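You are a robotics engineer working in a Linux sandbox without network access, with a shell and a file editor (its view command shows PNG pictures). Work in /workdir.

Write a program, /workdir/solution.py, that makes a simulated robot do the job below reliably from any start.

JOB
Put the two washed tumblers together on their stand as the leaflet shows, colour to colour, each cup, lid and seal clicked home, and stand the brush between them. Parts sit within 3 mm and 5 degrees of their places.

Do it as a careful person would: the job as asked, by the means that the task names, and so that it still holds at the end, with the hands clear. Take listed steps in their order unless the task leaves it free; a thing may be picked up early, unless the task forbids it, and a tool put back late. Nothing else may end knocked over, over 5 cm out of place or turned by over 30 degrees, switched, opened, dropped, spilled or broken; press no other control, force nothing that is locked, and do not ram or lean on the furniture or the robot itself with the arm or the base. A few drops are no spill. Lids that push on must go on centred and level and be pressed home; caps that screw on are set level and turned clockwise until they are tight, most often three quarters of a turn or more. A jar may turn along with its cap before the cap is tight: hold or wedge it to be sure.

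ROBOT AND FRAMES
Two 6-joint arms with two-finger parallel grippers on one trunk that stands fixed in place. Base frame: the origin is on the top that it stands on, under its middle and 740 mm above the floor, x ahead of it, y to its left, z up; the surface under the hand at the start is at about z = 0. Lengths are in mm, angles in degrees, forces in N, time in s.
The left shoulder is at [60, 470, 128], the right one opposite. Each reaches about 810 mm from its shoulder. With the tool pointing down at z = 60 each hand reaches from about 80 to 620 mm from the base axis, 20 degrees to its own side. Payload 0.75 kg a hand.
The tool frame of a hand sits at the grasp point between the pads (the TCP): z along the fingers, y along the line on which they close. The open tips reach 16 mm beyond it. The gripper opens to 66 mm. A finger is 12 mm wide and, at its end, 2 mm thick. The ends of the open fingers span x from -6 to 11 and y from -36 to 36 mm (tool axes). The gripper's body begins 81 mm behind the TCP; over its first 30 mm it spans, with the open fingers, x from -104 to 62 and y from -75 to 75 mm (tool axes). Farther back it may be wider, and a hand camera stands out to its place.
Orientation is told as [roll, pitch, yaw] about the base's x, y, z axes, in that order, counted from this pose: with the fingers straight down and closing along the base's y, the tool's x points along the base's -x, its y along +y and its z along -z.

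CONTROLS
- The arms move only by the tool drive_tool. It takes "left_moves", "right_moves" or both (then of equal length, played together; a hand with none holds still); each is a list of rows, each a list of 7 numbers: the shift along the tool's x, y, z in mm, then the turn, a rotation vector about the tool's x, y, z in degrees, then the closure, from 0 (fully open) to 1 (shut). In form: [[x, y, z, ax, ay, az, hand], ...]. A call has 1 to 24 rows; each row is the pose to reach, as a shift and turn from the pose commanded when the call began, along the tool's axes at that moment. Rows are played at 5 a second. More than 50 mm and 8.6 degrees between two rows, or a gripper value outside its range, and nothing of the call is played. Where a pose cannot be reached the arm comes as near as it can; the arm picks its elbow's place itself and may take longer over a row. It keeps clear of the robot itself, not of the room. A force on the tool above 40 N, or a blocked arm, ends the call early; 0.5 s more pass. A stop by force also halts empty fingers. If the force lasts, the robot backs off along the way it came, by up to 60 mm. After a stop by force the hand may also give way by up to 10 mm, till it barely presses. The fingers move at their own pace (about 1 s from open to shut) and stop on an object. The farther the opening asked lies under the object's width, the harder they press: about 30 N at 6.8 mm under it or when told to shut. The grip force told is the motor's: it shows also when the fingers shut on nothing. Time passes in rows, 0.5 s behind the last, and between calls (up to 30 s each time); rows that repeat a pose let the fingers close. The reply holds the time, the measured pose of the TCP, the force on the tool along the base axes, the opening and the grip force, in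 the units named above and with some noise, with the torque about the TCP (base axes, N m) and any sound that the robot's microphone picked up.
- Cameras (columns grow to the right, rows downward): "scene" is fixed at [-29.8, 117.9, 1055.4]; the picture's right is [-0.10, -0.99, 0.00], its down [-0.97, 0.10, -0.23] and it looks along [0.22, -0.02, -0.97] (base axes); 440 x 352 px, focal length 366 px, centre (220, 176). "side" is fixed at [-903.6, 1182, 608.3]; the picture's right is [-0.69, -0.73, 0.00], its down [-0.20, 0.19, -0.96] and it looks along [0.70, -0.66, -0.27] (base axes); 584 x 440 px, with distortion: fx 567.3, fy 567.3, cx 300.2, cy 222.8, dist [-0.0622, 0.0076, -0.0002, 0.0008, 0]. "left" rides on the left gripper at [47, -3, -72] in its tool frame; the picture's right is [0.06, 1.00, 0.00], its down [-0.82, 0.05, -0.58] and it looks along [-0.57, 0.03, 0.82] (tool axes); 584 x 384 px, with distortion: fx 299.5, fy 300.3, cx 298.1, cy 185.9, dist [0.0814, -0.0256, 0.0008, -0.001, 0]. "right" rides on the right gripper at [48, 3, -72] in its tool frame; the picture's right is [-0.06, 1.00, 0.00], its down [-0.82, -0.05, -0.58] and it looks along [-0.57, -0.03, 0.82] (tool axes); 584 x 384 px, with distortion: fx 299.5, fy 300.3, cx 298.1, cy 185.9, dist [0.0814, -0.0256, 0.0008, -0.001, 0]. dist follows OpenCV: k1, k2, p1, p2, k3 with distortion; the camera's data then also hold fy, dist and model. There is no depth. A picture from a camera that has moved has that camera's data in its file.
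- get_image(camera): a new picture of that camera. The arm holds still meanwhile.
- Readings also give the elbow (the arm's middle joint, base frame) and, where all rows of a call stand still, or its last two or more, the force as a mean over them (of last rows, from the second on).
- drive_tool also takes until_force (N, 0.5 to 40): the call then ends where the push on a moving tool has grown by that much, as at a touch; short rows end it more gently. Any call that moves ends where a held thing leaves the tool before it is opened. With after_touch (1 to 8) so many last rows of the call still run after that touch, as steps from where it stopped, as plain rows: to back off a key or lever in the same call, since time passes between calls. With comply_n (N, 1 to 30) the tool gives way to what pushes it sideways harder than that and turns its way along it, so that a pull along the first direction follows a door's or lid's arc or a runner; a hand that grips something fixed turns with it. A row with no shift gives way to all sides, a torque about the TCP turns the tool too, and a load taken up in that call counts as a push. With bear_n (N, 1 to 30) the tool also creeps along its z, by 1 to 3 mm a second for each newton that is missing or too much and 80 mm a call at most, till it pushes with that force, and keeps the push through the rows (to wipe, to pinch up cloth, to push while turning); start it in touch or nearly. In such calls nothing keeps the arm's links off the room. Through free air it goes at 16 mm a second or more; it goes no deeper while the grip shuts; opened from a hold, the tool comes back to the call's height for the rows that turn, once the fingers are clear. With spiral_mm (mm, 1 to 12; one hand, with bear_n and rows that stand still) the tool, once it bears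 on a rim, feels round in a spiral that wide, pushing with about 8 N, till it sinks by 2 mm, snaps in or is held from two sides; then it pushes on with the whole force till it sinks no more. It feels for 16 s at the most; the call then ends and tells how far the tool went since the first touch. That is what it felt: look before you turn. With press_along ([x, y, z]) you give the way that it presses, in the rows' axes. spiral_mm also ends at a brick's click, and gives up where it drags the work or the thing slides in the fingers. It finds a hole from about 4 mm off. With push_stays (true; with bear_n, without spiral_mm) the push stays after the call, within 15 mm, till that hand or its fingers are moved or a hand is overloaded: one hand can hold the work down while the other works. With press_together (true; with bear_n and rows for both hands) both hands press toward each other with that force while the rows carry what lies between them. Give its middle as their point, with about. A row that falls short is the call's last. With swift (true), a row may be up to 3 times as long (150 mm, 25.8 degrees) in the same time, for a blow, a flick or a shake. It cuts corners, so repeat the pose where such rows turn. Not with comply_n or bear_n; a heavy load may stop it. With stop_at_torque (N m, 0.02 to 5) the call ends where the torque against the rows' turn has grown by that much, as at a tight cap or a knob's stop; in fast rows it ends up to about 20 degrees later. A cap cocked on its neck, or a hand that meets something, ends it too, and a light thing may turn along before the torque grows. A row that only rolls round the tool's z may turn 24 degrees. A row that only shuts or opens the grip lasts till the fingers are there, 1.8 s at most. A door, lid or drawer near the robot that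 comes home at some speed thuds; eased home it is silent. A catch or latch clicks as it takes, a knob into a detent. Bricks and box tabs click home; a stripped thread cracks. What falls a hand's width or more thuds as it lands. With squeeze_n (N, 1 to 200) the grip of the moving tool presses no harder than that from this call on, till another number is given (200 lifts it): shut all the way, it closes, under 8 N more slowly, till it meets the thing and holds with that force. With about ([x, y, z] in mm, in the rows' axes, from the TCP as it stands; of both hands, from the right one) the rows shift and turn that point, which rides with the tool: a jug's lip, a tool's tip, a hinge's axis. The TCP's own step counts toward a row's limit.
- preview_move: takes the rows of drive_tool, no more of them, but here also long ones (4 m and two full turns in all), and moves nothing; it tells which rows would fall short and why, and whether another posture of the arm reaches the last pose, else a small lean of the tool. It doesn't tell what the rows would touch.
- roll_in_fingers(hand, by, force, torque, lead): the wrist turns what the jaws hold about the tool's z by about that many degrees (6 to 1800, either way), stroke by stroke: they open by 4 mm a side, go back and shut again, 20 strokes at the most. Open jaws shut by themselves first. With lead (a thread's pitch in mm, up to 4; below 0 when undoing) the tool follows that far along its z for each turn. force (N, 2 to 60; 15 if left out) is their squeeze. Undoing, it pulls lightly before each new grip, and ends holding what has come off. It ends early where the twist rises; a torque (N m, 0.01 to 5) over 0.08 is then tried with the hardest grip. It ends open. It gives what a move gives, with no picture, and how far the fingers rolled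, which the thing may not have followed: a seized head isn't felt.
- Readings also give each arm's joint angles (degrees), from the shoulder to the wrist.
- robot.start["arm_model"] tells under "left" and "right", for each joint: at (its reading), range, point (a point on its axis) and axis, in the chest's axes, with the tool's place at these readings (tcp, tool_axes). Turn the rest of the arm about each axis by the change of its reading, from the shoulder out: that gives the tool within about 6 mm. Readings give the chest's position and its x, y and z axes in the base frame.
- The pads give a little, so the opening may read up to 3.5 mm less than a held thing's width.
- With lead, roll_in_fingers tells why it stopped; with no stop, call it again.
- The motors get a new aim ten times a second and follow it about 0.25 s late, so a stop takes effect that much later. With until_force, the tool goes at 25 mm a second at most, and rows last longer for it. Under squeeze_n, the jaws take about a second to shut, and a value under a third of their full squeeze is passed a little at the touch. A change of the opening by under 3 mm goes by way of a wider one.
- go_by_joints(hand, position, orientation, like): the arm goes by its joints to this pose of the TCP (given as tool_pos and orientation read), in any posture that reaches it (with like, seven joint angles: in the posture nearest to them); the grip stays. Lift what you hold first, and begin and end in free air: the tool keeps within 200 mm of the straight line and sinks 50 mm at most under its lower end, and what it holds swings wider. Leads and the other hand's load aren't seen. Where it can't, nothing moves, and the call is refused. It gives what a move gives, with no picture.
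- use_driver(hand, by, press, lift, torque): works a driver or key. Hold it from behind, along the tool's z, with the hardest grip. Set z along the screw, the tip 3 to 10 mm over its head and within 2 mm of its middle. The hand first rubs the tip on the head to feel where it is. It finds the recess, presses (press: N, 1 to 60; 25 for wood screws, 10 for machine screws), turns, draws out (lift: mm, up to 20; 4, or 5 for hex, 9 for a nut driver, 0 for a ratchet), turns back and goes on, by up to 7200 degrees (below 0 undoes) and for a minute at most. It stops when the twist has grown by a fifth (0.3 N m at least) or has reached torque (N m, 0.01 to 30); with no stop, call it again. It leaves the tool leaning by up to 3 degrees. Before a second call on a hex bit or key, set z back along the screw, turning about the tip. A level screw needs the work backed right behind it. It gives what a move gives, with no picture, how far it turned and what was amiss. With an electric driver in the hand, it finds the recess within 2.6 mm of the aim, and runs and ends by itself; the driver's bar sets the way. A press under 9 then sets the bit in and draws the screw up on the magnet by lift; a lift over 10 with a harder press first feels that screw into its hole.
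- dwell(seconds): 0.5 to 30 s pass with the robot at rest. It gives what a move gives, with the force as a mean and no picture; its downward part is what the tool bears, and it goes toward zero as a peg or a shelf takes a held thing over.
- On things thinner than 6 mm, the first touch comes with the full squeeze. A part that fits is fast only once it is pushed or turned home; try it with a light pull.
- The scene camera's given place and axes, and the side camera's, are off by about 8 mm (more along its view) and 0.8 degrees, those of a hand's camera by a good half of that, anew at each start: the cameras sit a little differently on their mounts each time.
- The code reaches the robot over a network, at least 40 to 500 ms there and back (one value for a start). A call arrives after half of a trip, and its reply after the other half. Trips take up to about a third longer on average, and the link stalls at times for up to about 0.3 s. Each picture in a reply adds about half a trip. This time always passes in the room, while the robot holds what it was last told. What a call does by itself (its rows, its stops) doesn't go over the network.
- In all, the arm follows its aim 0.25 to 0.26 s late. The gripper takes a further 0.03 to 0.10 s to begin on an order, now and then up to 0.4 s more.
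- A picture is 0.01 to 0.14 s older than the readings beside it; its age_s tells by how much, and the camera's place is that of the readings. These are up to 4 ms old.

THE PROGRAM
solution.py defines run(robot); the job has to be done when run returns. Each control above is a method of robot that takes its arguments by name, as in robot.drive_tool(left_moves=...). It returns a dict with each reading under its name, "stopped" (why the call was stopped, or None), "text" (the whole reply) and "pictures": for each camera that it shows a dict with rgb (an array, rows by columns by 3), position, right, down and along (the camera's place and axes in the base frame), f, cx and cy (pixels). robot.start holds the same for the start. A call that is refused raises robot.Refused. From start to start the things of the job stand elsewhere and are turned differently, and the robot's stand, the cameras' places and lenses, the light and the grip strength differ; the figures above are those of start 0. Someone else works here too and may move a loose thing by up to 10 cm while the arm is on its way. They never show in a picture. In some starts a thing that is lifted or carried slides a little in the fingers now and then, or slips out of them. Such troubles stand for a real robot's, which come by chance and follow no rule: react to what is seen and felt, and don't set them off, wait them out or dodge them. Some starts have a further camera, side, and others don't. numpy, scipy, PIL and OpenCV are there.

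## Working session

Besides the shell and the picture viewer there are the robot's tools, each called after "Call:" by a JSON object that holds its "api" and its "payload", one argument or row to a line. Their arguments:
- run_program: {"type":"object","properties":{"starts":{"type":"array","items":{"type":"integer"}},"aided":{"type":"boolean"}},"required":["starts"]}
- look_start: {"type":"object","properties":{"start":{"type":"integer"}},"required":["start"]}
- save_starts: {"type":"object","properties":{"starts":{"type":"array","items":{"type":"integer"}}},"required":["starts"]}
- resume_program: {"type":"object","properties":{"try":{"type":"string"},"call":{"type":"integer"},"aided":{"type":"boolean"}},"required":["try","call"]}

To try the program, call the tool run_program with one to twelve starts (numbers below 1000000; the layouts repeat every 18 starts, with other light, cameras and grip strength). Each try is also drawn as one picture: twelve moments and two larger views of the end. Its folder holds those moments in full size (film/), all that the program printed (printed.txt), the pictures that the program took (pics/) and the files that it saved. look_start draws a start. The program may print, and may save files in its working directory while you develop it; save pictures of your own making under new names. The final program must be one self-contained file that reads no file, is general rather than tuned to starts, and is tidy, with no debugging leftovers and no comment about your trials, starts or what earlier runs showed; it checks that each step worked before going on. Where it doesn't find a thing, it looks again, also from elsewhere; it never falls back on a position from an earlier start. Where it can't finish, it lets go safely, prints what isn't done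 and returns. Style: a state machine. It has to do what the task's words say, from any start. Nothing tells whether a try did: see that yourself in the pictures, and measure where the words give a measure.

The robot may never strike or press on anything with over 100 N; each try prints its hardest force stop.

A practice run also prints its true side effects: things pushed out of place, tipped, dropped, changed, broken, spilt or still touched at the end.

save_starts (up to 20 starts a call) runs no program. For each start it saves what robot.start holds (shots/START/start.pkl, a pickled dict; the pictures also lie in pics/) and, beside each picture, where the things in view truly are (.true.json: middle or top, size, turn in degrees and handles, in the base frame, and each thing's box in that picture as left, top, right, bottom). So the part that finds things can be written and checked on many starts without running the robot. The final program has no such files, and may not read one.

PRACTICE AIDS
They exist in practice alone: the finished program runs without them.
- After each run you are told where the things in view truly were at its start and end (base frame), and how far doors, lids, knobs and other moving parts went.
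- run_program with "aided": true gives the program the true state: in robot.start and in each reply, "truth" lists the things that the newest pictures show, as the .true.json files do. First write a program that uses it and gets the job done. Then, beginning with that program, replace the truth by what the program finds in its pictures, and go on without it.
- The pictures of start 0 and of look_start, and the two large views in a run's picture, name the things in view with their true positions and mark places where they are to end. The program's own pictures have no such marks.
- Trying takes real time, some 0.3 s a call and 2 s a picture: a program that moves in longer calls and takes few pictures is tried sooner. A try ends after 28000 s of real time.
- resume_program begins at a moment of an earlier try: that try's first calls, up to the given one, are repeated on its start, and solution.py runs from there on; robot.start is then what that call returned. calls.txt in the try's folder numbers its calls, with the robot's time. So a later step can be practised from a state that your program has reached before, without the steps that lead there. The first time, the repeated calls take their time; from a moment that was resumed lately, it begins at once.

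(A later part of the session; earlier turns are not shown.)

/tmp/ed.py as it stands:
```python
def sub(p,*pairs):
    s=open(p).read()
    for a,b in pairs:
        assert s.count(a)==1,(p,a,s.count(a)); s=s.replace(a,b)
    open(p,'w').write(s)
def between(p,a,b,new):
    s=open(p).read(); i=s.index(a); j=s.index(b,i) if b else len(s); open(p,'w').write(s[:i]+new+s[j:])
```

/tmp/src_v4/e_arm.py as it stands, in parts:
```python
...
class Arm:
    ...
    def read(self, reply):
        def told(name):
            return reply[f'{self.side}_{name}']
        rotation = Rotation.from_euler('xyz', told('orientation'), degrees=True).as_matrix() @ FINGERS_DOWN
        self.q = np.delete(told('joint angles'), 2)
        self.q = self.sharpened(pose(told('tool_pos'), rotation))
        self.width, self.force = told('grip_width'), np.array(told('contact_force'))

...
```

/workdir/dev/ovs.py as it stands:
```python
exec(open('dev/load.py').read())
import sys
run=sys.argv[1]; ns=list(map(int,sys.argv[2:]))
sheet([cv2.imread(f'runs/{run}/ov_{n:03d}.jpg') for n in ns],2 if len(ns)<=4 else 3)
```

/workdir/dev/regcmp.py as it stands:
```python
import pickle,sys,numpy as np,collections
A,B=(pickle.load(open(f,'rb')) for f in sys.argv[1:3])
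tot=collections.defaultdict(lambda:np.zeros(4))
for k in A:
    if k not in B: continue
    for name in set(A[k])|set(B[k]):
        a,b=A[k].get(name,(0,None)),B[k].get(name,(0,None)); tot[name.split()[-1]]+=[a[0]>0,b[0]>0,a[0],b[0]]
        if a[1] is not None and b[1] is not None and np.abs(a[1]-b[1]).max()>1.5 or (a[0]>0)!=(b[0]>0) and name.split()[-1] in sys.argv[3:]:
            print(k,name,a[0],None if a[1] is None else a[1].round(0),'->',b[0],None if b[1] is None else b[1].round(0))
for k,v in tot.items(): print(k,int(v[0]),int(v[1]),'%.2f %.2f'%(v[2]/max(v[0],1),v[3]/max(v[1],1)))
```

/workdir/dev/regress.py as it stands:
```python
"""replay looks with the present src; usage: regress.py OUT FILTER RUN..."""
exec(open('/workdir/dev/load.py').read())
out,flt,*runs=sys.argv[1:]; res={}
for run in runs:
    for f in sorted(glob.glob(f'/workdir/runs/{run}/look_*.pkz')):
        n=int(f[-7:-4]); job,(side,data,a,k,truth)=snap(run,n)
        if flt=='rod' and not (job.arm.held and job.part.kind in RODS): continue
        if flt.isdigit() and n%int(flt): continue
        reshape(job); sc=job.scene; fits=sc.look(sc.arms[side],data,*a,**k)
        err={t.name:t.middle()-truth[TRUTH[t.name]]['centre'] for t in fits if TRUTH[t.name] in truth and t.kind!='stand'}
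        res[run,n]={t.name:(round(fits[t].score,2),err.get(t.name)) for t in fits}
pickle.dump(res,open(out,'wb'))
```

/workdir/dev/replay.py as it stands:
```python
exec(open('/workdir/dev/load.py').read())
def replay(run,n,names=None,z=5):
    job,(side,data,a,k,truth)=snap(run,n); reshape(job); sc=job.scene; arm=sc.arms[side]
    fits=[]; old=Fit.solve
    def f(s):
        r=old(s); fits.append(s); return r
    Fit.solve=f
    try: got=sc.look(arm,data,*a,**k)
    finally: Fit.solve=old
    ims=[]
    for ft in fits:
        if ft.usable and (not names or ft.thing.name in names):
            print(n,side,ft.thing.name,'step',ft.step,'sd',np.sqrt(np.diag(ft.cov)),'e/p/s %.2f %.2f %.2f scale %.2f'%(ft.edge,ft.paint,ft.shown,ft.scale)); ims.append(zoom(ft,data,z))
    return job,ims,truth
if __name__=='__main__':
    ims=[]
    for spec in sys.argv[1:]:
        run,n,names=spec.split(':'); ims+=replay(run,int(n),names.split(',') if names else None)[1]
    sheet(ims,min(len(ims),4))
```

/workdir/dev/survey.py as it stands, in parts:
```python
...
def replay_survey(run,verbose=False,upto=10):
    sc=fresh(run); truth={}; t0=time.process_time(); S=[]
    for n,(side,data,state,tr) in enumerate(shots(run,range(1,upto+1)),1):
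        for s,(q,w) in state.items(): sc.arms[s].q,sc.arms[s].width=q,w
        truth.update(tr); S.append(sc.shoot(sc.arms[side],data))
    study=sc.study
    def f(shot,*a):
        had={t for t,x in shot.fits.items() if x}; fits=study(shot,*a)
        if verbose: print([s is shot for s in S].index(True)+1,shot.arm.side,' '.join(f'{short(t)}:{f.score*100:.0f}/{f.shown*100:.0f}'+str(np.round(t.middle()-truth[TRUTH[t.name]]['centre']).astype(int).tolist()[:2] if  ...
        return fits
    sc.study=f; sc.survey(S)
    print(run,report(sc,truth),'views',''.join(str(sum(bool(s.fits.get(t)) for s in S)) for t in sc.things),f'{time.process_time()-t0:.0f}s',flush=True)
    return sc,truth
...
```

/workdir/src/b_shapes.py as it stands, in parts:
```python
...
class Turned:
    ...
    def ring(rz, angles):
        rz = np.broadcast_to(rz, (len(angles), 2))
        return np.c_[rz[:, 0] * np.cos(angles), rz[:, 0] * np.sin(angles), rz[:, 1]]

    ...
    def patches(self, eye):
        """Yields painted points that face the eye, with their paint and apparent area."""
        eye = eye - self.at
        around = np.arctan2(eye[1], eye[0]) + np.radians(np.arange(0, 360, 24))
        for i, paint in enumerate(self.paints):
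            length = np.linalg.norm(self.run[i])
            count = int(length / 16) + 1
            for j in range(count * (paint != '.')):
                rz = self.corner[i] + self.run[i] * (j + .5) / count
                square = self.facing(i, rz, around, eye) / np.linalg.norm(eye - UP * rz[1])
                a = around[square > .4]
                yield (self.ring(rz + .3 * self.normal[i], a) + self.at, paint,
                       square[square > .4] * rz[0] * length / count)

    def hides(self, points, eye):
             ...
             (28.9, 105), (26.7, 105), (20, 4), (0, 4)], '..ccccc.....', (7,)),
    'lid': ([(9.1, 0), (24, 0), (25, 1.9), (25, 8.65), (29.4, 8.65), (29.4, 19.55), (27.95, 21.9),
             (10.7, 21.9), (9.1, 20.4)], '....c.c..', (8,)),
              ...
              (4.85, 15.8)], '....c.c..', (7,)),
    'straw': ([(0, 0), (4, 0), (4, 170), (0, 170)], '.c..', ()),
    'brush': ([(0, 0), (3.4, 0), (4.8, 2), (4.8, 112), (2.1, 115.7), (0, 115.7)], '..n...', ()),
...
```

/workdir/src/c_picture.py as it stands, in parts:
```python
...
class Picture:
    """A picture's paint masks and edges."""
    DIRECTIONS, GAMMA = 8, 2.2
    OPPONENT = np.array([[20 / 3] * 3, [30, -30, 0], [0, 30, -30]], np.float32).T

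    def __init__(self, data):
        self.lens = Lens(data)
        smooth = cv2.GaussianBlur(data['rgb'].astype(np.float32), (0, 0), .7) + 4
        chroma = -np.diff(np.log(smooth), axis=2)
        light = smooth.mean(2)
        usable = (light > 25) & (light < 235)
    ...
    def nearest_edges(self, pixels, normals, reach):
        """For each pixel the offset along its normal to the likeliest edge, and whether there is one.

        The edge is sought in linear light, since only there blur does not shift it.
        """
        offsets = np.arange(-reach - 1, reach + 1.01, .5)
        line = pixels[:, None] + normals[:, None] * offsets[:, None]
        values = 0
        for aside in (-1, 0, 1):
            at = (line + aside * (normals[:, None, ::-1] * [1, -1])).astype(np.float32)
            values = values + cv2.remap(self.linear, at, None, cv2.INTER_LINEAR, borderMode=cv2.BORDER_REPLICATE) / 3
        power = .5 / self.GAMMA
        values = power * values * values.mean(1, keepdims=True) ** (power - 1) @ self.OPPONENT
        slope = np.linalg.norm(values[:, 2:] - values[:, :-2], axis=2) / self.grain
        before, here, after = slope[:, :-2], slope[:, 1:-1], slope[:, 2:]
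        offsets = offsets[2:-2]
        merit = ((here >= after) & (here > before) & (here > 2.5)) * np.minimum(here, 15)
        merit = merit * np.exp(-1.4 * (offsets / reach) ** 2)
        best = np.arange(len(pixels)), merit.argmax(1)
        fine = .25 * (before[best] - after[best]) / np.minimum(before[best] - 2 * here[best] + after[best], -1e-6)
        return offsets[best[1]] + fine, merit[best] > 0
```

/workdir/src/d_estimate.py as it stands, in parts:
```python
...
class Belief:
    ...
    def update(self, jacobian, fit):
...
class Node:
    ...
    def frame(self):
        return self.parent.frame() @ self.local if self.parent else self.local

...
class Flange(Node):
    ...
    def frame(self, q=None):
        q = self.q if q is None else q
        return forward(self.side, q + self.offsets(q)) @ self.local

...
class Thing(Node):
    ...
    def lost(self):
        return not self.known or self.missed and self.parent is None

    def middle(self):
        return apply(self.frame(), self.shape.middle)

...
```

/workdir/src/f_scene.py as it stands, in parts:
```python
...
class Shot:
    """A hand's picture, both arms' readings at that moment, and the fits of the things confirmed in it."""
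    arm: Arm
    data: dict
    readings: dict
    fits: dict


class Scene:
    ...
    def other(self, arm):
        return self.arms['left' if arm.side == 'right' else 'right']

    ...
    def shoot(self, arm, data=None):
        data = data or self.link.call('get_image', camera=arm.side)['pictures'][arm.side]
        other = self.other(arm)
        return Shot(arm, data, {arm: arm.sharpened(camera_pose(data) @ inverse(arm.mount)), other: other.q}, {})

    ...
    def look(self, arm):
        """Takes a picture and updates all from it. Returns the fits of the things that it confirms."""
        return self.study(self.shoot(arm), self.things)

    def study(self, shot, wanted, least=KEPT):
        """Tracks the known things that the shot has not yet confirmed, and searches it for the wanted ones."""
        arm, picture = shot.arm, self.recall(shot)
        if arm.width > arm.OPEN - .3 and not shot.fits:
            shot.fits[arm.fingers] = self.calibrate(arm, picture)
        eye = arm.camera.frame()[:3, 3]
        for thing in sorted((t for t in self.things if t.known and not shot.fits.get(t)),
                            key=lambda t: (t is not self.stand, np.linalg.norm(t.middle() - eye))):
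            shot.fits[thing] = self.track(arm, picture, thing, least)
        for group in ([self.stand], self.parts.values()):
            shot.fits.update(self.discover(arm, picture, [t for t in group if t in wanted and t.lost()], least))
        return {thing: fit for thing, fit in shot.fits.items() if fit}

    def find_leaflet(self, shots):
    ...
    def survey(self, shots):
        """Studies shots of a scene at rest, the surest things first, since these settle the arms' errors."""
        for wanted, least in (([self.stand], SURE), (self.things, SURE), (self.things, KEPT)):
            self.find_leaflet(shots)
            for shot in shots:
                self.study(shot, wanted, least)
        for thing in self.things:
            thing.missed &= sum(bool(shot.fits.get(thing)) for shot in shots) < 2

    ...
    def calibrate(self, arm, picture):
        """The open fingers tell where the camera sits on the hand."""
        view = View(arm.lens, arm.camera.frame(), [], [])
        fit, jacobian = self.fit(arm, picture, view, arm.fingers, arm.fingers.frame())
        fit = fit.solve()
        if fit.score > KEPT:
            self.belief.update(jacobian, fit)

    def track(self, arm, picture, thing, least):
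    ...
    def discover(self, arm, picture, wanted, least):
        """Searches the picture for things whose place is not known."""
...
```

```bash
cd /workdir; export OMP_NUM_THREADS=1; free -m | head -2; cat > /tmp/e.py <<'EOF'
exec(open('dev/ed.py').read())
sub('src/f_scene.py',
("and the fits of the things confirmed in it.","and the things confirmed in it so far."),
("    fits: dict\n","    seen: set\n"),
("other: other.q}, {})","other: other.q}, set())"),
("sum(bool(shot.fits.get(thing)) for shot in shots)","sum(thing in shot.seen for shot in shots)"),
("""        if arm.width > arm.OPEN - .3 and not shot.fits:
            shot.fits[arm.fingers] = self.calibrate(arm, picture)
        eye = arm.camera.frame()[:3, 3]
        for thing in sorted((t for t in self.things if t.known and not shot.fits.get(t)),
                            key=lambda t: (t is not self.stand, np.linalg.norm(t.middle() - eye))):
            shot.fits[thing] = self.track(arm, picture, thing, least)
        for group in ([self.stand], self.parts.values()):
            shot.fits.update(self.discover(arm, picture, [t for t in group if t in wanted and t.lost()], least))
        return {thing: fit for thing, fit in shot.fits.items() if fit}
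""","""        if arm.width > arm.OPEN - .3 and arm.fingers not in shot.seen:
            self.calibrate(arm, picture)
        eye, fits = arm.camera.frame()[:3, 3], {}
        for thing in sorted((t for t in self.things if t.known and t not in shot.seen),
                            key=lambda t: (t is not self.stand, np.linalg.norm(t.middle() - eye))):
            fits[thing] = self.track(arm, picture, thing, least)
        for group in ([self.stand], self.parts.values()):
            fits.update(self.discover(arm, picture, [t for t in group if t in wanted and t.lost()], least))
        fits = {thing: fit for thing, fit in fits.items() if fit}
        shot.seen.update([arm.fingers], fits)
        return fits
"""))
sub('dev/survey.py',("had={t for t,x in shot.fits.items() if x}; ","had=(); "),("sum(bool(s.fits.get(t)) for s in S)","sum(t in s.seen for s in S)"))
EOF
python /tmp/e.py; V=1 python dev/survey.py 022_start6 | grep -E "^[0-9]|teal cup|teal seal" | tail -62 | cut -c1-130 | grep -v "e/p/shown 0.[0-4]"; python dev/ovs.py 022_start6 3 4 5 6
```

```text
               total        used        free      shared  buff/cache   available
Mem:            3984         364        3585          13         260        3620
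     fit teal cup [286. 184.  54.] yaw 0 e/p/shown 1.00 1.00 0.24 step [-0.07 -0.3   0.32 -0.02 -0.06 -0.  ]
2 right  []
     fit teal cup [285. 183.  53.] yaw 0 e/p/shown 0.93 1.00 0.51 step [22.08 -1.84  0.58  0.17 -0.1  -0.21]
     fit teal cup [285. 183.  53.] yaw 0 e/p/shown 0.93 1.00 0.51 step [-0.09  0.17  0.28  0.06 -0.03  0.  ]
3 left  []
     fit teal cup [285. 183.  53.] yaw 0 e/p/shown 0.87 1.00 1.00 step [ 5.04 -9.37  0.6   0.16 -0.26 -0.14]
     fit teal cup [285. 183.  53.] yaw 0 e/p/shown 0.87 1.00 1.00 step [ 0.01  0.11  0.24  0.04 -0.07  0.  ]
4 left  []
     fit teal seal [185. 384.   9.] yaw 0 e/p/shown 0.65 1.00 0.75 step [-3.32  1.75 -0.24  0.01 -0.02  0.14]
     fit teal seal [185. 384.   9.] yaw 0 e/p/shown 0.65 1.00 0.75 step [-0.02 -0.   -0.21 -0.   -0.02  0.01]
     fit teal seal [185. 384.   9.] yaw 0 e/p/shown 0.65 1.00 0.75 step [-0.03  0.01 -0.22  0.   -0.02  0.01]
5 left  []
6 left  []
     fit teal cup [282. 173.  53.] yaw 0 e/p/shown 0.67 0.66 0.21 step [22.75 57.85  0.71  0.07 -0.02 -0.28]
     fit teal cup [284. 180.  55.] yaw 0 e/p/shown 1.00 1.00 0.17 step [ 2.51  7.06  1.48  0.12 -0.03 -0.06]
7 right osea:76/100[2,-1] ostr:94/37[2,-1] olid:76/100[2,-1] []
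8 right osea:56/100[1,-1] bru:89/48[2,-1] tstr:96/29[2,-2] []
9 right osea:80/42[1,-1] []
10 right  []
022_start6 gauge [ 1. -1.] -0.3 standyaw +0.2 rms 0.8 bad [] lost ['tcup', 'tsea'] leaf [3, 1] views 533054504343 18s
```

View /tmp/m.png

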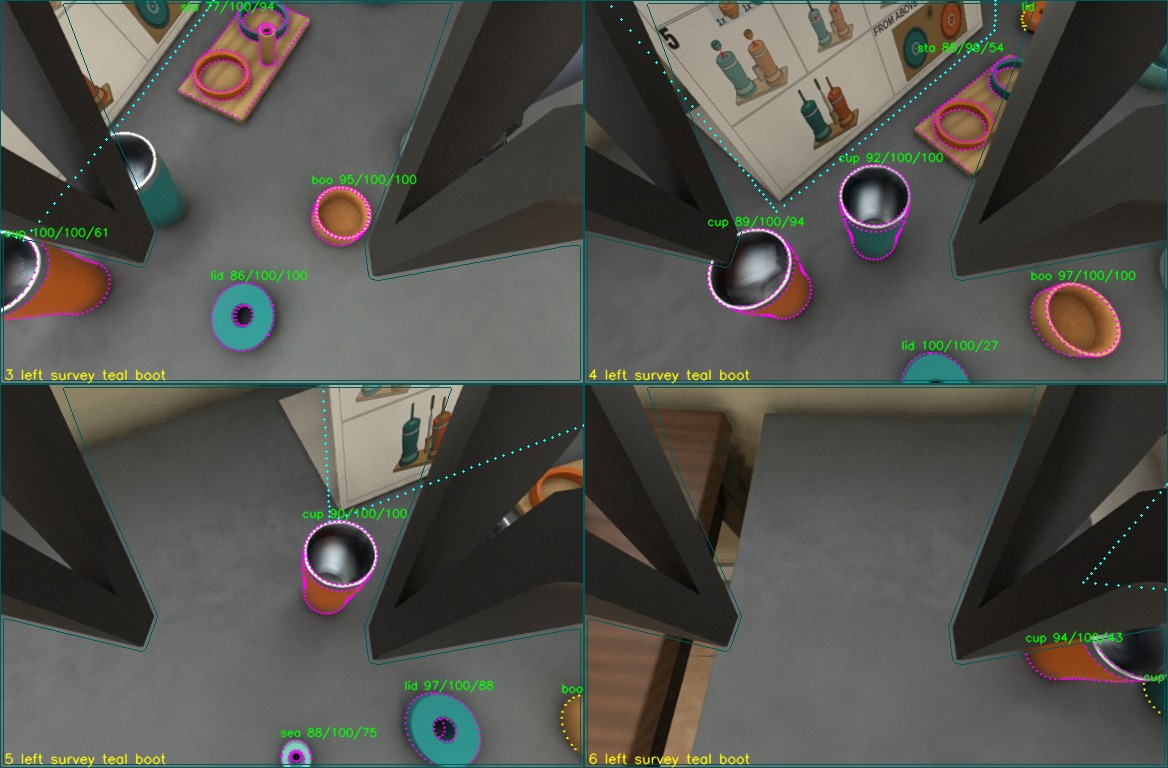

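```bash
cd /workdir; export OMP_NUM_THREADS=1; cat > /tmp/e.py <<'EOF'
exec(open('dev/ed.py').read())
sub('src/b_shapes.py',
("""                a = around[square > .4]
                yield (self.ring(rz + .3 * self.normal[i], a) + self.at, paint,
                       square[square > .4] * rz[0] * length / count)
""","""                best = square > np.clip(.7 * square.max(), .12, .4)
                yield (self.ring(rz + .3 * self.normal[i], around[best]) + self.at, paint,
                       square[best] * rz[0] * length / count)
"""))
sub('dev/replay.py',("sc.look(arm,data,*a,**k)","sc.study(sc.shoot(arm,data),sc.things)"),("r=old(s); fits.append(s); return r","r=old(s); fits.append(r); return r"))
sub('dev/regress.py',("sc.look(sc.arms[side],data,*a,**k)","sc.study(sc.shoot(sc.arms[side],data),sc.things)"))
EOF
python /tmp/e.py; python dev/replay.py 022_start6:5:"teal seal" 022_start6:8:"orange seal"  022_start6:7:"orange seal,orange lid" | cut -c1-170
```

```text
5 left teal seal step [-0.01  0.   -0.17 -0.01 -0.02  0.01] sd [3.86 3.82 0.81 0.2  0.2  1.85] e/p/s 0.65 1.00 0.75 scale 1.08
8 right orange seal step [-0.31 -0.26 -0.16  0.01 -0.01  0.18] sd [0.93 0.91 0.89 0.22 0.25 7.95] e/p/s 0.54 1.00 1.00 scale 0.98
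8 right orange seal step [-0.26 -0.28 -0.18  0.02 -0.03  0.1 ] sd [8.05 8.05 0.94 0.24 0.27 9.39] e/p/s 0.54 1.00 1.00 scale 0.98
7 right orange lid step [ 0.58  1.65 -0.29  0.01 -0.13  1.05] sd [1.2  1.36 1.4  0.29 0.35 7.06] e/p/s 0.78 1.00 1.00 scale 0.93
7 right orange seal step [-2.34  0.33  0.01 -0.    0.03 -0.03] sd [7.55 7.36 1.38 0.28 0.34 3.61] e/p/s 0.31 1.00 1.00 scale 0.92
7 right orange seal step [ 0.15  0.03 -0.35  0.04 -0.03 -0.  ] sd [4.02 3.83 1.07 0.22 0.26 1.81] e/p/s 0.78 1.00 1.00 scale 0.94
7 right orange seal step [-0.62  0.04 -0.05  0.01  0.01 -0.02] sd [4.12 3.84 1.22 0.22 0.26 1.81] e/p/s 0.47 0.81 0.71 scale 1.05
7 right orange seal step [ 0.2  -0.12 -0.08  0.   -0.   -0.01] sd [4.14 3.86 1.22 0.22 0.26 1.81] e/p/s 0.44 0.61 0.60 scale 1.05
7 right orange seal step [ 0.18  0.08 -0.22  0.01 -0.01 -0.12] sd [25.06 25.03  0.84  0.21  0.25  8.  ] e/p/s 0.78 1.00 1.00 scale 0.94
7 right orange lid step [ 2.62 -0.25  0.03 -0.   -0.    0.02] sd [7.41 7.31 0.8  0.2  0.24 3.61] e/p/s 0.18 0.12 0.98 scale 0.94
```

View /tmp/m.png

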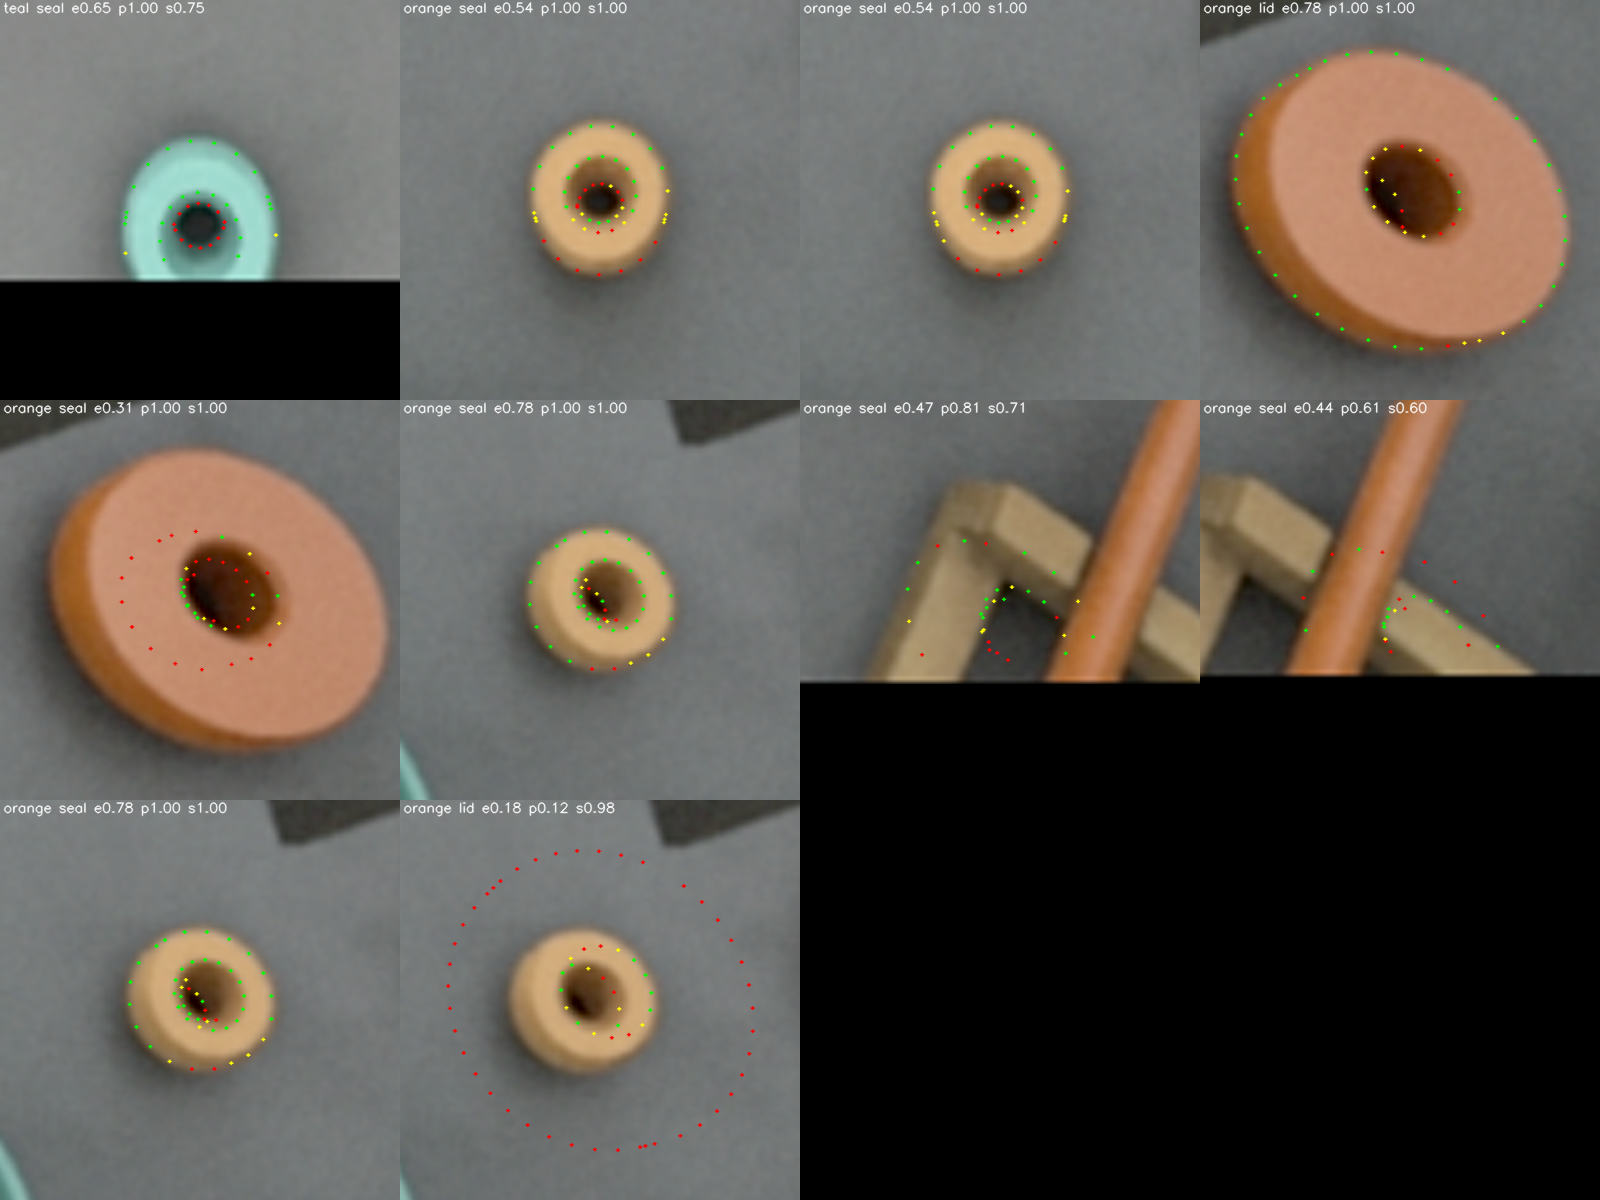

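```bash
cd /workdir; export OMP_NUM_THREADS=1; cat > /tmp/e.py <<'EOF'
exec(open('dev/ed.py').read())
between('src/b_shapes.py',"    'lid': ([","    'straw': ([","""    'lid': ([(0, 0), (24, 0), (25, 1.9), (25, 8.65), (29.4, 8.65), (29.4, 19.55), (27.95, 21.9),
             (10.7, 21.9), (9.1, 20.4), (9.1, 1), (0, 1)], '....c.c....', (8,)),
    'seal': ([(0, 0), (7.4, 0), (8.4, 1.7), (8.4, 7.85), (13.4, 7.85), (13.4, 16.7), (12, 19), (7.05, 19),
              (4.85, 15.8), (4.85, 1), (0, 1)], '....c.c....', (7,)),
""")
sub('dev/regress.py',("out,flt,*runs=","if os.environ.get('G'): Picture.GAMMA=float(os.environ['G'])\nout,flt,*runs="))
EOF
python /tmp/e.py; R1="023_start35 023_start37 023_start18 023_start22 023_start25"; R2="023_start19 023_start21 023_start23 023_start28 023_start36 023_start39"
(python dev/regress.py /tmp/B1.pkl 3 $R1 & python dev/regress.py /tmp/B2.pkl 3 $R2; wait); (G=1.5 python dev/regress.py /tmp/C1.pkl 3 $R1 & G=1.5 python dev/regress.py /tmp/C2.pkl 3 $R2; wait)
for x in B C; do echo $x; python dev/regcmp.py /tmp/A1.pkl /tmp/${x}1.pkl | tail -7|sort;  python dev/regcmp.py /tmp/A2.pkl /tmp/${x}2.pkl | tail -7|sort; done
```

```text
B
boot 184 196 0.81 0.85
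brush 66 61 0.85 0.90
cup 199 197 0.82 0.87
lid 202 202 0.91 0.93
seal 147 156 0.84 0.91
stand 111 111 0.75 0.84
straw 98 109 0.86 0.92
boot 195 201 0.85 0.88
brush 66 60 0.85 0.89
cup 188 189 0.86 0.88
lid 198 193 0.91 0.92
seal 135 137 0.87 0.90
stand 113 113 0.79 0.84
straw 99 100 0.91 0.91
C
boot 184 196 0.81 0.84
brush 66 61 0.85 0.90
cup 199 197 0.82 0.88
lid 202 202 0.91 0.95
seal 147 156 0.84 0.91
stand 111 111 0.75 0.84
straw 98 110 0.86 0.94
boot 195 202 0.85 0.88
brush 66 62 0.85 0.89
cup 188 189 0.86 0.89
lid 198 194 0.91 0.94
seal 135 137 0.87 0.91
stand 113 113 0.79 0.85
straw 99 100 0.91 0.94
```

```bash
cd /workdir; export OMP_NUM_THREADS=1; sed -i 's/DIRECTIONS, GAMMA = 8, 2.2/DIRECTIONS, GAMMA = 8, 1.6/; s/The edge is sought in linear light, since only there blur does not shift it./The edge is sought in nearly linear light, where blur does not shift it./' src/c_picture.py; python dev/regcmp.py /tmp/A1.pkl /tmp/C1.pkl brush lid| head -n -7;  python dev/regcmp.py /tmp/A2.pkl /tmp/C2.pkl brush lid| head -n -7; (head -15 /tmp/runs.txt | xargs python dev/survey.py > /tmp/svA.txt 2>&1 &  tail -n +16 /tmp/runs.txt | xargs python dev/survey.py > /tmp/svB.txt 2>&1; wait); cat /tmp/svA.txt /tmp/svB.txt
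```

```text
('023_start35', 3) teal boot 0.69 [-6.  1.  0.] -> 0.86 [-3. -1.  0.]
('023_start37', 3) teal lid 0.81 [ 3.  4. -0.] -> 1.0 [ 4.  2. -0.]
('023_start37', 3) orange boot 0.58 [5. 1. 0.] -> 0.78 [ 7. -0.  0.]
('023_start37', 3) teal seal 0.62 [ 4.  5. -0.] -> 0.95 [ 6.  3. -0.]
('023_start37', 3) teal boot 0.62 [ 1. -0.  0.] -> 0.93 [ 4. -1.  0.]
('023_start37', 9) teal straw 0.97 [ 4. -0. -1.] -> 0.95 [4. 0. 2.]
('023_start37', 87) brush 1.0 [4. 2. 1.] -> 0 None
('023_start37', 114) brush 0.85 [4. 2. 1.] -> 0 None
('023_start37', 129) brush 1.0 [5. 2. 1.] -> 0 None
('023_start18', 75) brush 0.72 [-4. -3. -0.] -> 0 None
('023_start22', 96) brush 0.8 [-4. -3. -0.] -> 0 None
('023_start19', 78) brush 0.76 [3. 2. 1.] -> 0 None
('023_start21', 39) brush 0.75 [-3. -7.  3.] -> 0 None
('023_start23', 21) teal lid 0.57 [-2.  4. -0.] -> 0 None
('023_start23', 33) orange lid 0 None -> 1.0 [2. 4. 0.]
('023_start23', 57) orange lid 0 None -> 0.54 [0. 5. 1.]
('023_start28', 60) brush 0.95 [ 7. -1. -1.] -> 0 None
('023_start28', 75) brush 0.83 [ 7. -0. -1.] -> 0 None
('023_start36', 3) teal boot 0.69 [-1.  2. -0.] -> 0.92 [1. 2. 0.]
('023_start36', 9) brush 0 None -> 0.96 [-3. -3.  1.]
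('023_start36', 12) teal boot 0.88 [ 4. -3.  0.] -> 0.89 [ 5. -5.  1.]
('023_start36', 93) teal lid 0 None -> 1.0 [ 2. -4.  1.]
('023_start36', 105) brush 0.8 [ 2. -4.  1.] -> 0.63 [ 3. -6.  1.]
('023_start39', 9) teal lid 0.64 [ 241. -308.   -0.] -> 0 None
('023_start39', 33) teal lid 0.63 [ 244. -304.   -2.] -> 0 None
('023_start39', 48) teal lid 0.59 [ 244. -304.   -2.] -> 1.0 [ 1. -0.  0.]
('023_start39', 60) teal lid 0.59 [ 244. -304.   -3.] -> 0 None
('023_start39', 93) orange seal 0.76 [ 39. 136.   2.] -> 1.0 [ 40. 144.   2.]
('023_start39', 135) brush 0.95 [-1. -3.  0.] -> 0 None
('023_start39', 135) teal lid 0.52 [ 244. -302.   -4.] -> 0 None
('023_start39', 144) teal lid 0.56 [ 244. -302.   -4.] -> 0 None
('023_start39', 147) teal lid 0.51 [ 245. -302.   -4.] -> 0 None
021_start1 gauge [4. 3.] -0.0 standyaw -0.2 rms 1.2 bad [] lost [] leaf [9, -3] views 536334345344 16s
021_start15 gauge [ 2. -4.] +0.6 standyaw +0.2 rms 1.1 bad [] lost [] leaf [1, -7] views 735534414241 18s
021_start3 gauge [-0. -3.] +0.5 standyaw +0.4 rms 0.9 bad [] lost [] leaf [-5, -8] views 765635455243 18s
021_start4 gauge [ 0. -3.] +0.5 standyaw +0.2 rms 0.8 bad [] lost ['tboo'] leaf [2, -7] views 704634544333 18s
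021_start6 gauge [ 0. -1.] -0.3 standyaw +0.3 rms 0.8 bad [] lost [] leaf [3, 1] views 533454514343 17s
021_start8 gauge [3. 0.] -0.1 standyaw +0.2 rms 0.7 bad [] lost [] leaf [4, -4] views 633444265232 17s
022_start10 gauge [7. 1.] -0.4 standyaw +0.0 rms 0.9 bad [] lost ['tboo'] leaf [9, -1] views 604534534243 16s
022_start11 gauge [-2. -0.] -0.3 standyaw +0.0 rms 0.8 bad [] lost [] leaf [-3, -4] views 634424535253 15s
022_start12 gauge [ 3. -4.] +0.2 standyaw +0.4 rms 0.9 bad [] lost [] leaf [6, -11] views 544653453222 17s
022_start13 gauge [3. 0.] -0.2 standyaw -0.1 rms 0.9 bad [] lost [] leaf [2, 1] views 644644543243 16s
022_start14 gauge [4. 3.] -0.5 standyaw -0.1 rms 0.9 bad [] lost [] leaf [5, 12] views 644526543232 17s
022_start16 gauge [-6. -1.] -0.0 standyaw -0.3 rms 1.0 bad [] lost [] leaf [-3, -4] views 554445523244 15s
022_start17 gauge [-5.  1.] +0.3 standyaw -0.4 rms 1.0 bad [] lost [] leaf [-2, -4] views 543634524243 16s
022_start2 gauge [-6. -2.] +0.0 standyaw -0.3 rms 1.1 bad [] lost [] leaf [-8, 6] views 744554534344 16s
022_start6 gauge [ 0. -1.] -0.3 standyaw +0.3 rms 0.9 bad [] lost [] leaf [3, 1] views 533354514343 15s
022_start7 gauge [ 1. -2.] +0.3 standyaw +0.2 rms 1.0 bad [] lost [] leaf [1, -5] views 634642453222 18s
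022_start8 gauge [3. 0.] -0.1 standyaw +0.2 rms 0.8 bad [] lost [] leaf [4, -4] views 633444265232 18s
022_start9 gauge [-2. -4.] +0.3 standyaw -0.4 rms 1.7 bad [] lost [] leaf [0, -3] views 722433255354 17s
023_start18 gauge [ 1. -3.] +0.7 standyaw -0.4 rms 1.1 bad [] lost [] leaf [0, -7] views 654244424244 17s
023_start19 gauge [4. 3.] -0.0 standyaw -0.2 rms 0.7 bad [] lost [] leaf [9, 3] views 537324445454 16s
023_start21 gauge [-0. -2.] +0.5 standyaw +0.4 rms 1.0 bad [] lost [] leaf [-3, 0] views 754635454242 19s
023_start22 gauge [ 0. -3.] +0.5 standyaw +0.2 rms 0.9 bad [] lost [] leaf [4, -3] views 724633545333 15s
023_start23 gauge [1. 3.] -0.5 standyaw -0.1 rms 0.8 bad [] lost [] leaf [2, 5] views 624525445242 17s
023_start25 gauge [ 2. -1.] +0.2 standyaw +0.1 rms 0.9 bad [] lost [] leaf [4, -3] views 634542454232 15s
023_start28 gauge [6. 0.] -0.4 standyaw +0.0 rms 1.0 bad [] lost ['tboo'] leaf [9, -2] views 504534534243 17s
023_start33 gauge [ 1. -4.] +0.6 standyaw +0.3 rms 1.4 bad [] lost [] leaf [2, -2] views 744534424343 17s
023_start35 gauge [-5.  1.] +0.1 standyaw -0.4 rms 0.8 bad [] lost [] leaf [-5, -7] views 653634324253 15s
023_start36 gauge [ 1. -3.] +0.7 standyaw -0.5 rms 1.1 bad [] lost [] leaf [0, -13] views 444344434244 16s
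023_start37 gauge [5. 3.] -0.1 standyaw -0.2 rms 1.2 bad [] lost [] leaf [9, -3] views 535524445344 14s
023_start39 gauge [-0. -2.] +0.3 standyaw -0.6 rms 1.0 bad [] lost [] leaf [-5, -3] views 754635444343 16s
```

```bash
cd /workdir; export OMP_NUM_THREADS=1; cp -r src /tmp/src_v5a; grep -v '^      #' runs/023_start39/log.txt | grep -n -B8 -A12 'look 93 ' | cut -c1-170; grep -v '^      #' runs/023_start25/log.txt | grep -B12 -A8 'no hand' | cut -c1-170;  python dev/replay.py 023_start39:93:"orange seal" 023_start37:87:brush 023_start39:135:brush | cut -c1-170
```

```text
98-    look 85 right 0.2s olid:98[0,-3,0] osea:85[0,-2,-1] tstr:95[-1,-3,0] ostr:99[-1,-3,0] bru:95[-1,-3,0]
99-    look 86 right 0.2s sta:88[1,-1,6] olid:100[0,-3,0] tstr:100[-1,-3,0] ostr:94[-1,-3,0] bru:100[-1,-3,0]
100-    look 87 right 0.2s sta:87[1,-1,6] tlid:81[244,-303,-3] olid:97[0,-3,0] osea:84[0,-2,-1] tstr:94[-1,-3,0] ostr:97[-1,-3,0] bru:98[-1,-3,0]
101-    look 88 right 0.3s sta:81[1,-1,6] oboo:98[1,-1,0] tcup:98[2,-1,0] ocup:86[3,-1,0] tlid:61[244,-303,-3] olid:98[0,-3,0]
102-    look 89 right 0.2s sta:91[1,-1,6] oboo:98[1,-1,0] tlid:66[244,-303,-3] osea:74[0,-2,-1] ostr:99[-1,-3,0] bru:87[-1,-3,0]
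103-    look 90 right 0.2s sta:83[1,-1,6] oboo:98[1,-1,0] tcup:86[2,-1,0] ocup:88[3,-1,0] olid:96[0,-3,0] tsea:90[2,0,-1]
104-    look 91 right 0.2s oboo:100[1,0,0] osea:86[0,-2,-1]
105-    look 92 right 0.2s sta:89[1,-1,6] oboo:98[1,0,0] tsea:86[2,0,-1]
106:    look 93 right 0.9s osea:76[39,136,2]
107-    look 94 right 0.2s oboo:100[1,0,0]
108-!! search (teal boot): the teal boot is nowhere to be seen
109-  [189 t320] recover teal boot 
110-  [189 t320] withdraw teal boot 
111-  [189 t320] choose teal boot 
112-  [189 t320] prepare orange boot 
113-  [189 t320] approach orange boot right lean 0 cost 3 spot None
114-    look 95 right 0.2s oboo:99[1,-1,0]
115-  [192 t328] grasp orange boot 
116-  [196 t335] lift orange boot pad off [-0.52  0.21 -0.85]
117-  [197 t336] carry orange boot 
118-  [199 t346] aim orange boot 
    look 59 left 0.2s tlid:87[1,0,0] olid:85[0,0,1] tsea:96[0,1,0] tstr:89[1,-1,0] ostr:93[0,-1,0] bru:85[1,-1,0]
  [233 t367] insert teal seal est [-0.29  0.24 10.04] axis [ 0.2  -0.15] true [0, 0, 10]
  [237 t371] release teal seal est [ 0.68 -1.48  1.14] axis [0.04 0.34] true [0, -1, 1]
  [240 t375] check teal seal 
    look 60 right 0.3s sta:67[1,0,5] tboo:84[0,0,0] tcup:81[0,0,-1] tlid:93[0,0,0] olid:74[0,0,1] tsea:57[0,0,0]
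    look 61 left 0.3s oboo:86[0,-1,0] ocup:94[0,0,0] tlid:100[1,0,0] olid:81[0,0,1] tsea:97[1,0,0] osea:93[1,-1,0] tstr:86[0,-1,0] ostr:91[0,-1,0] bru:83[1,-1,0]
  [242 t375] choose teal seal true [0, 0, 0] home True doubted []
  [242 t375] prepare orange seal 
  [242 t375] approach orange seal right lean -10 cost 7 spot None
    look 62 right 1.8s osea:68[97,105,3]
  [246 t385] choose orange seal 
  [246 t385] prepare orange seal 
!! prepare (orange seal): no hand can take it to its place
  [246 t385] recover orange seal 
  [246 t385] withdraw orange seal 
  [246 t385] choose orange seal 
  [246 t385] search orange seal 
    look 63 right 0.6s sta:75[1,0,5] oboo:87[0,0,0] tcup:83[1,0,0] ocup:86[0,0,0] olid:84[0,0,1] osea:81[1,0,-1]
  [250 t398] choose orange seal 
  [250 t398] prepare orange seal 
  [250 t398] approach orange seal right lean 0 cost 3 spot None
93 right orange seal step [ 0.4   0.12  0.29 -0.   -0.02  1.03] sd [0.96 1.08 0.95 0.22 0.21 6.03] e/p/s 0.93 0.31 1.00 scale 0.97
93 right orange seal step [ 0.64  0.12  0.02 -0.01  0.01  2.04] sd [8.06 8.07 1.   0.24 0.24 7.84] e/p/s 0.95 0.31 1.00 scale 0.97
93 right orange seal step [ 0.1   0.01 -0.12  0.01 -0.02 -0.06] sd [3.71 3.76 0.96 0.2  0.19 1.81] e/p/s 0.74 1.00 1.00 scale 0.97
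93 right orange seal step [ 0.37 -3.    0.44  0.08 -0.01 -0.08] sd [2.42 3.78 3.02 1.41 0.19 1.15] e/p/s 1.00 1.00 0.65 scale 0.87
93 right orange seal step [-0.09  0.04 -0.03  0.1  -0.01 -0.08] sd [2.42 3.79 3.02 1.41 0.19 1.15] e/p/s 0.86 1.00 0.64 scale 0.87
93 right orange seal step [-0.05 -0.04  0.04  0.17 -0.01 -0.14] sd [15.76 25.05 19.46  6.22  0.22  5.04] e/p/s 1.00 1.00 0.65 scale 0.87
```

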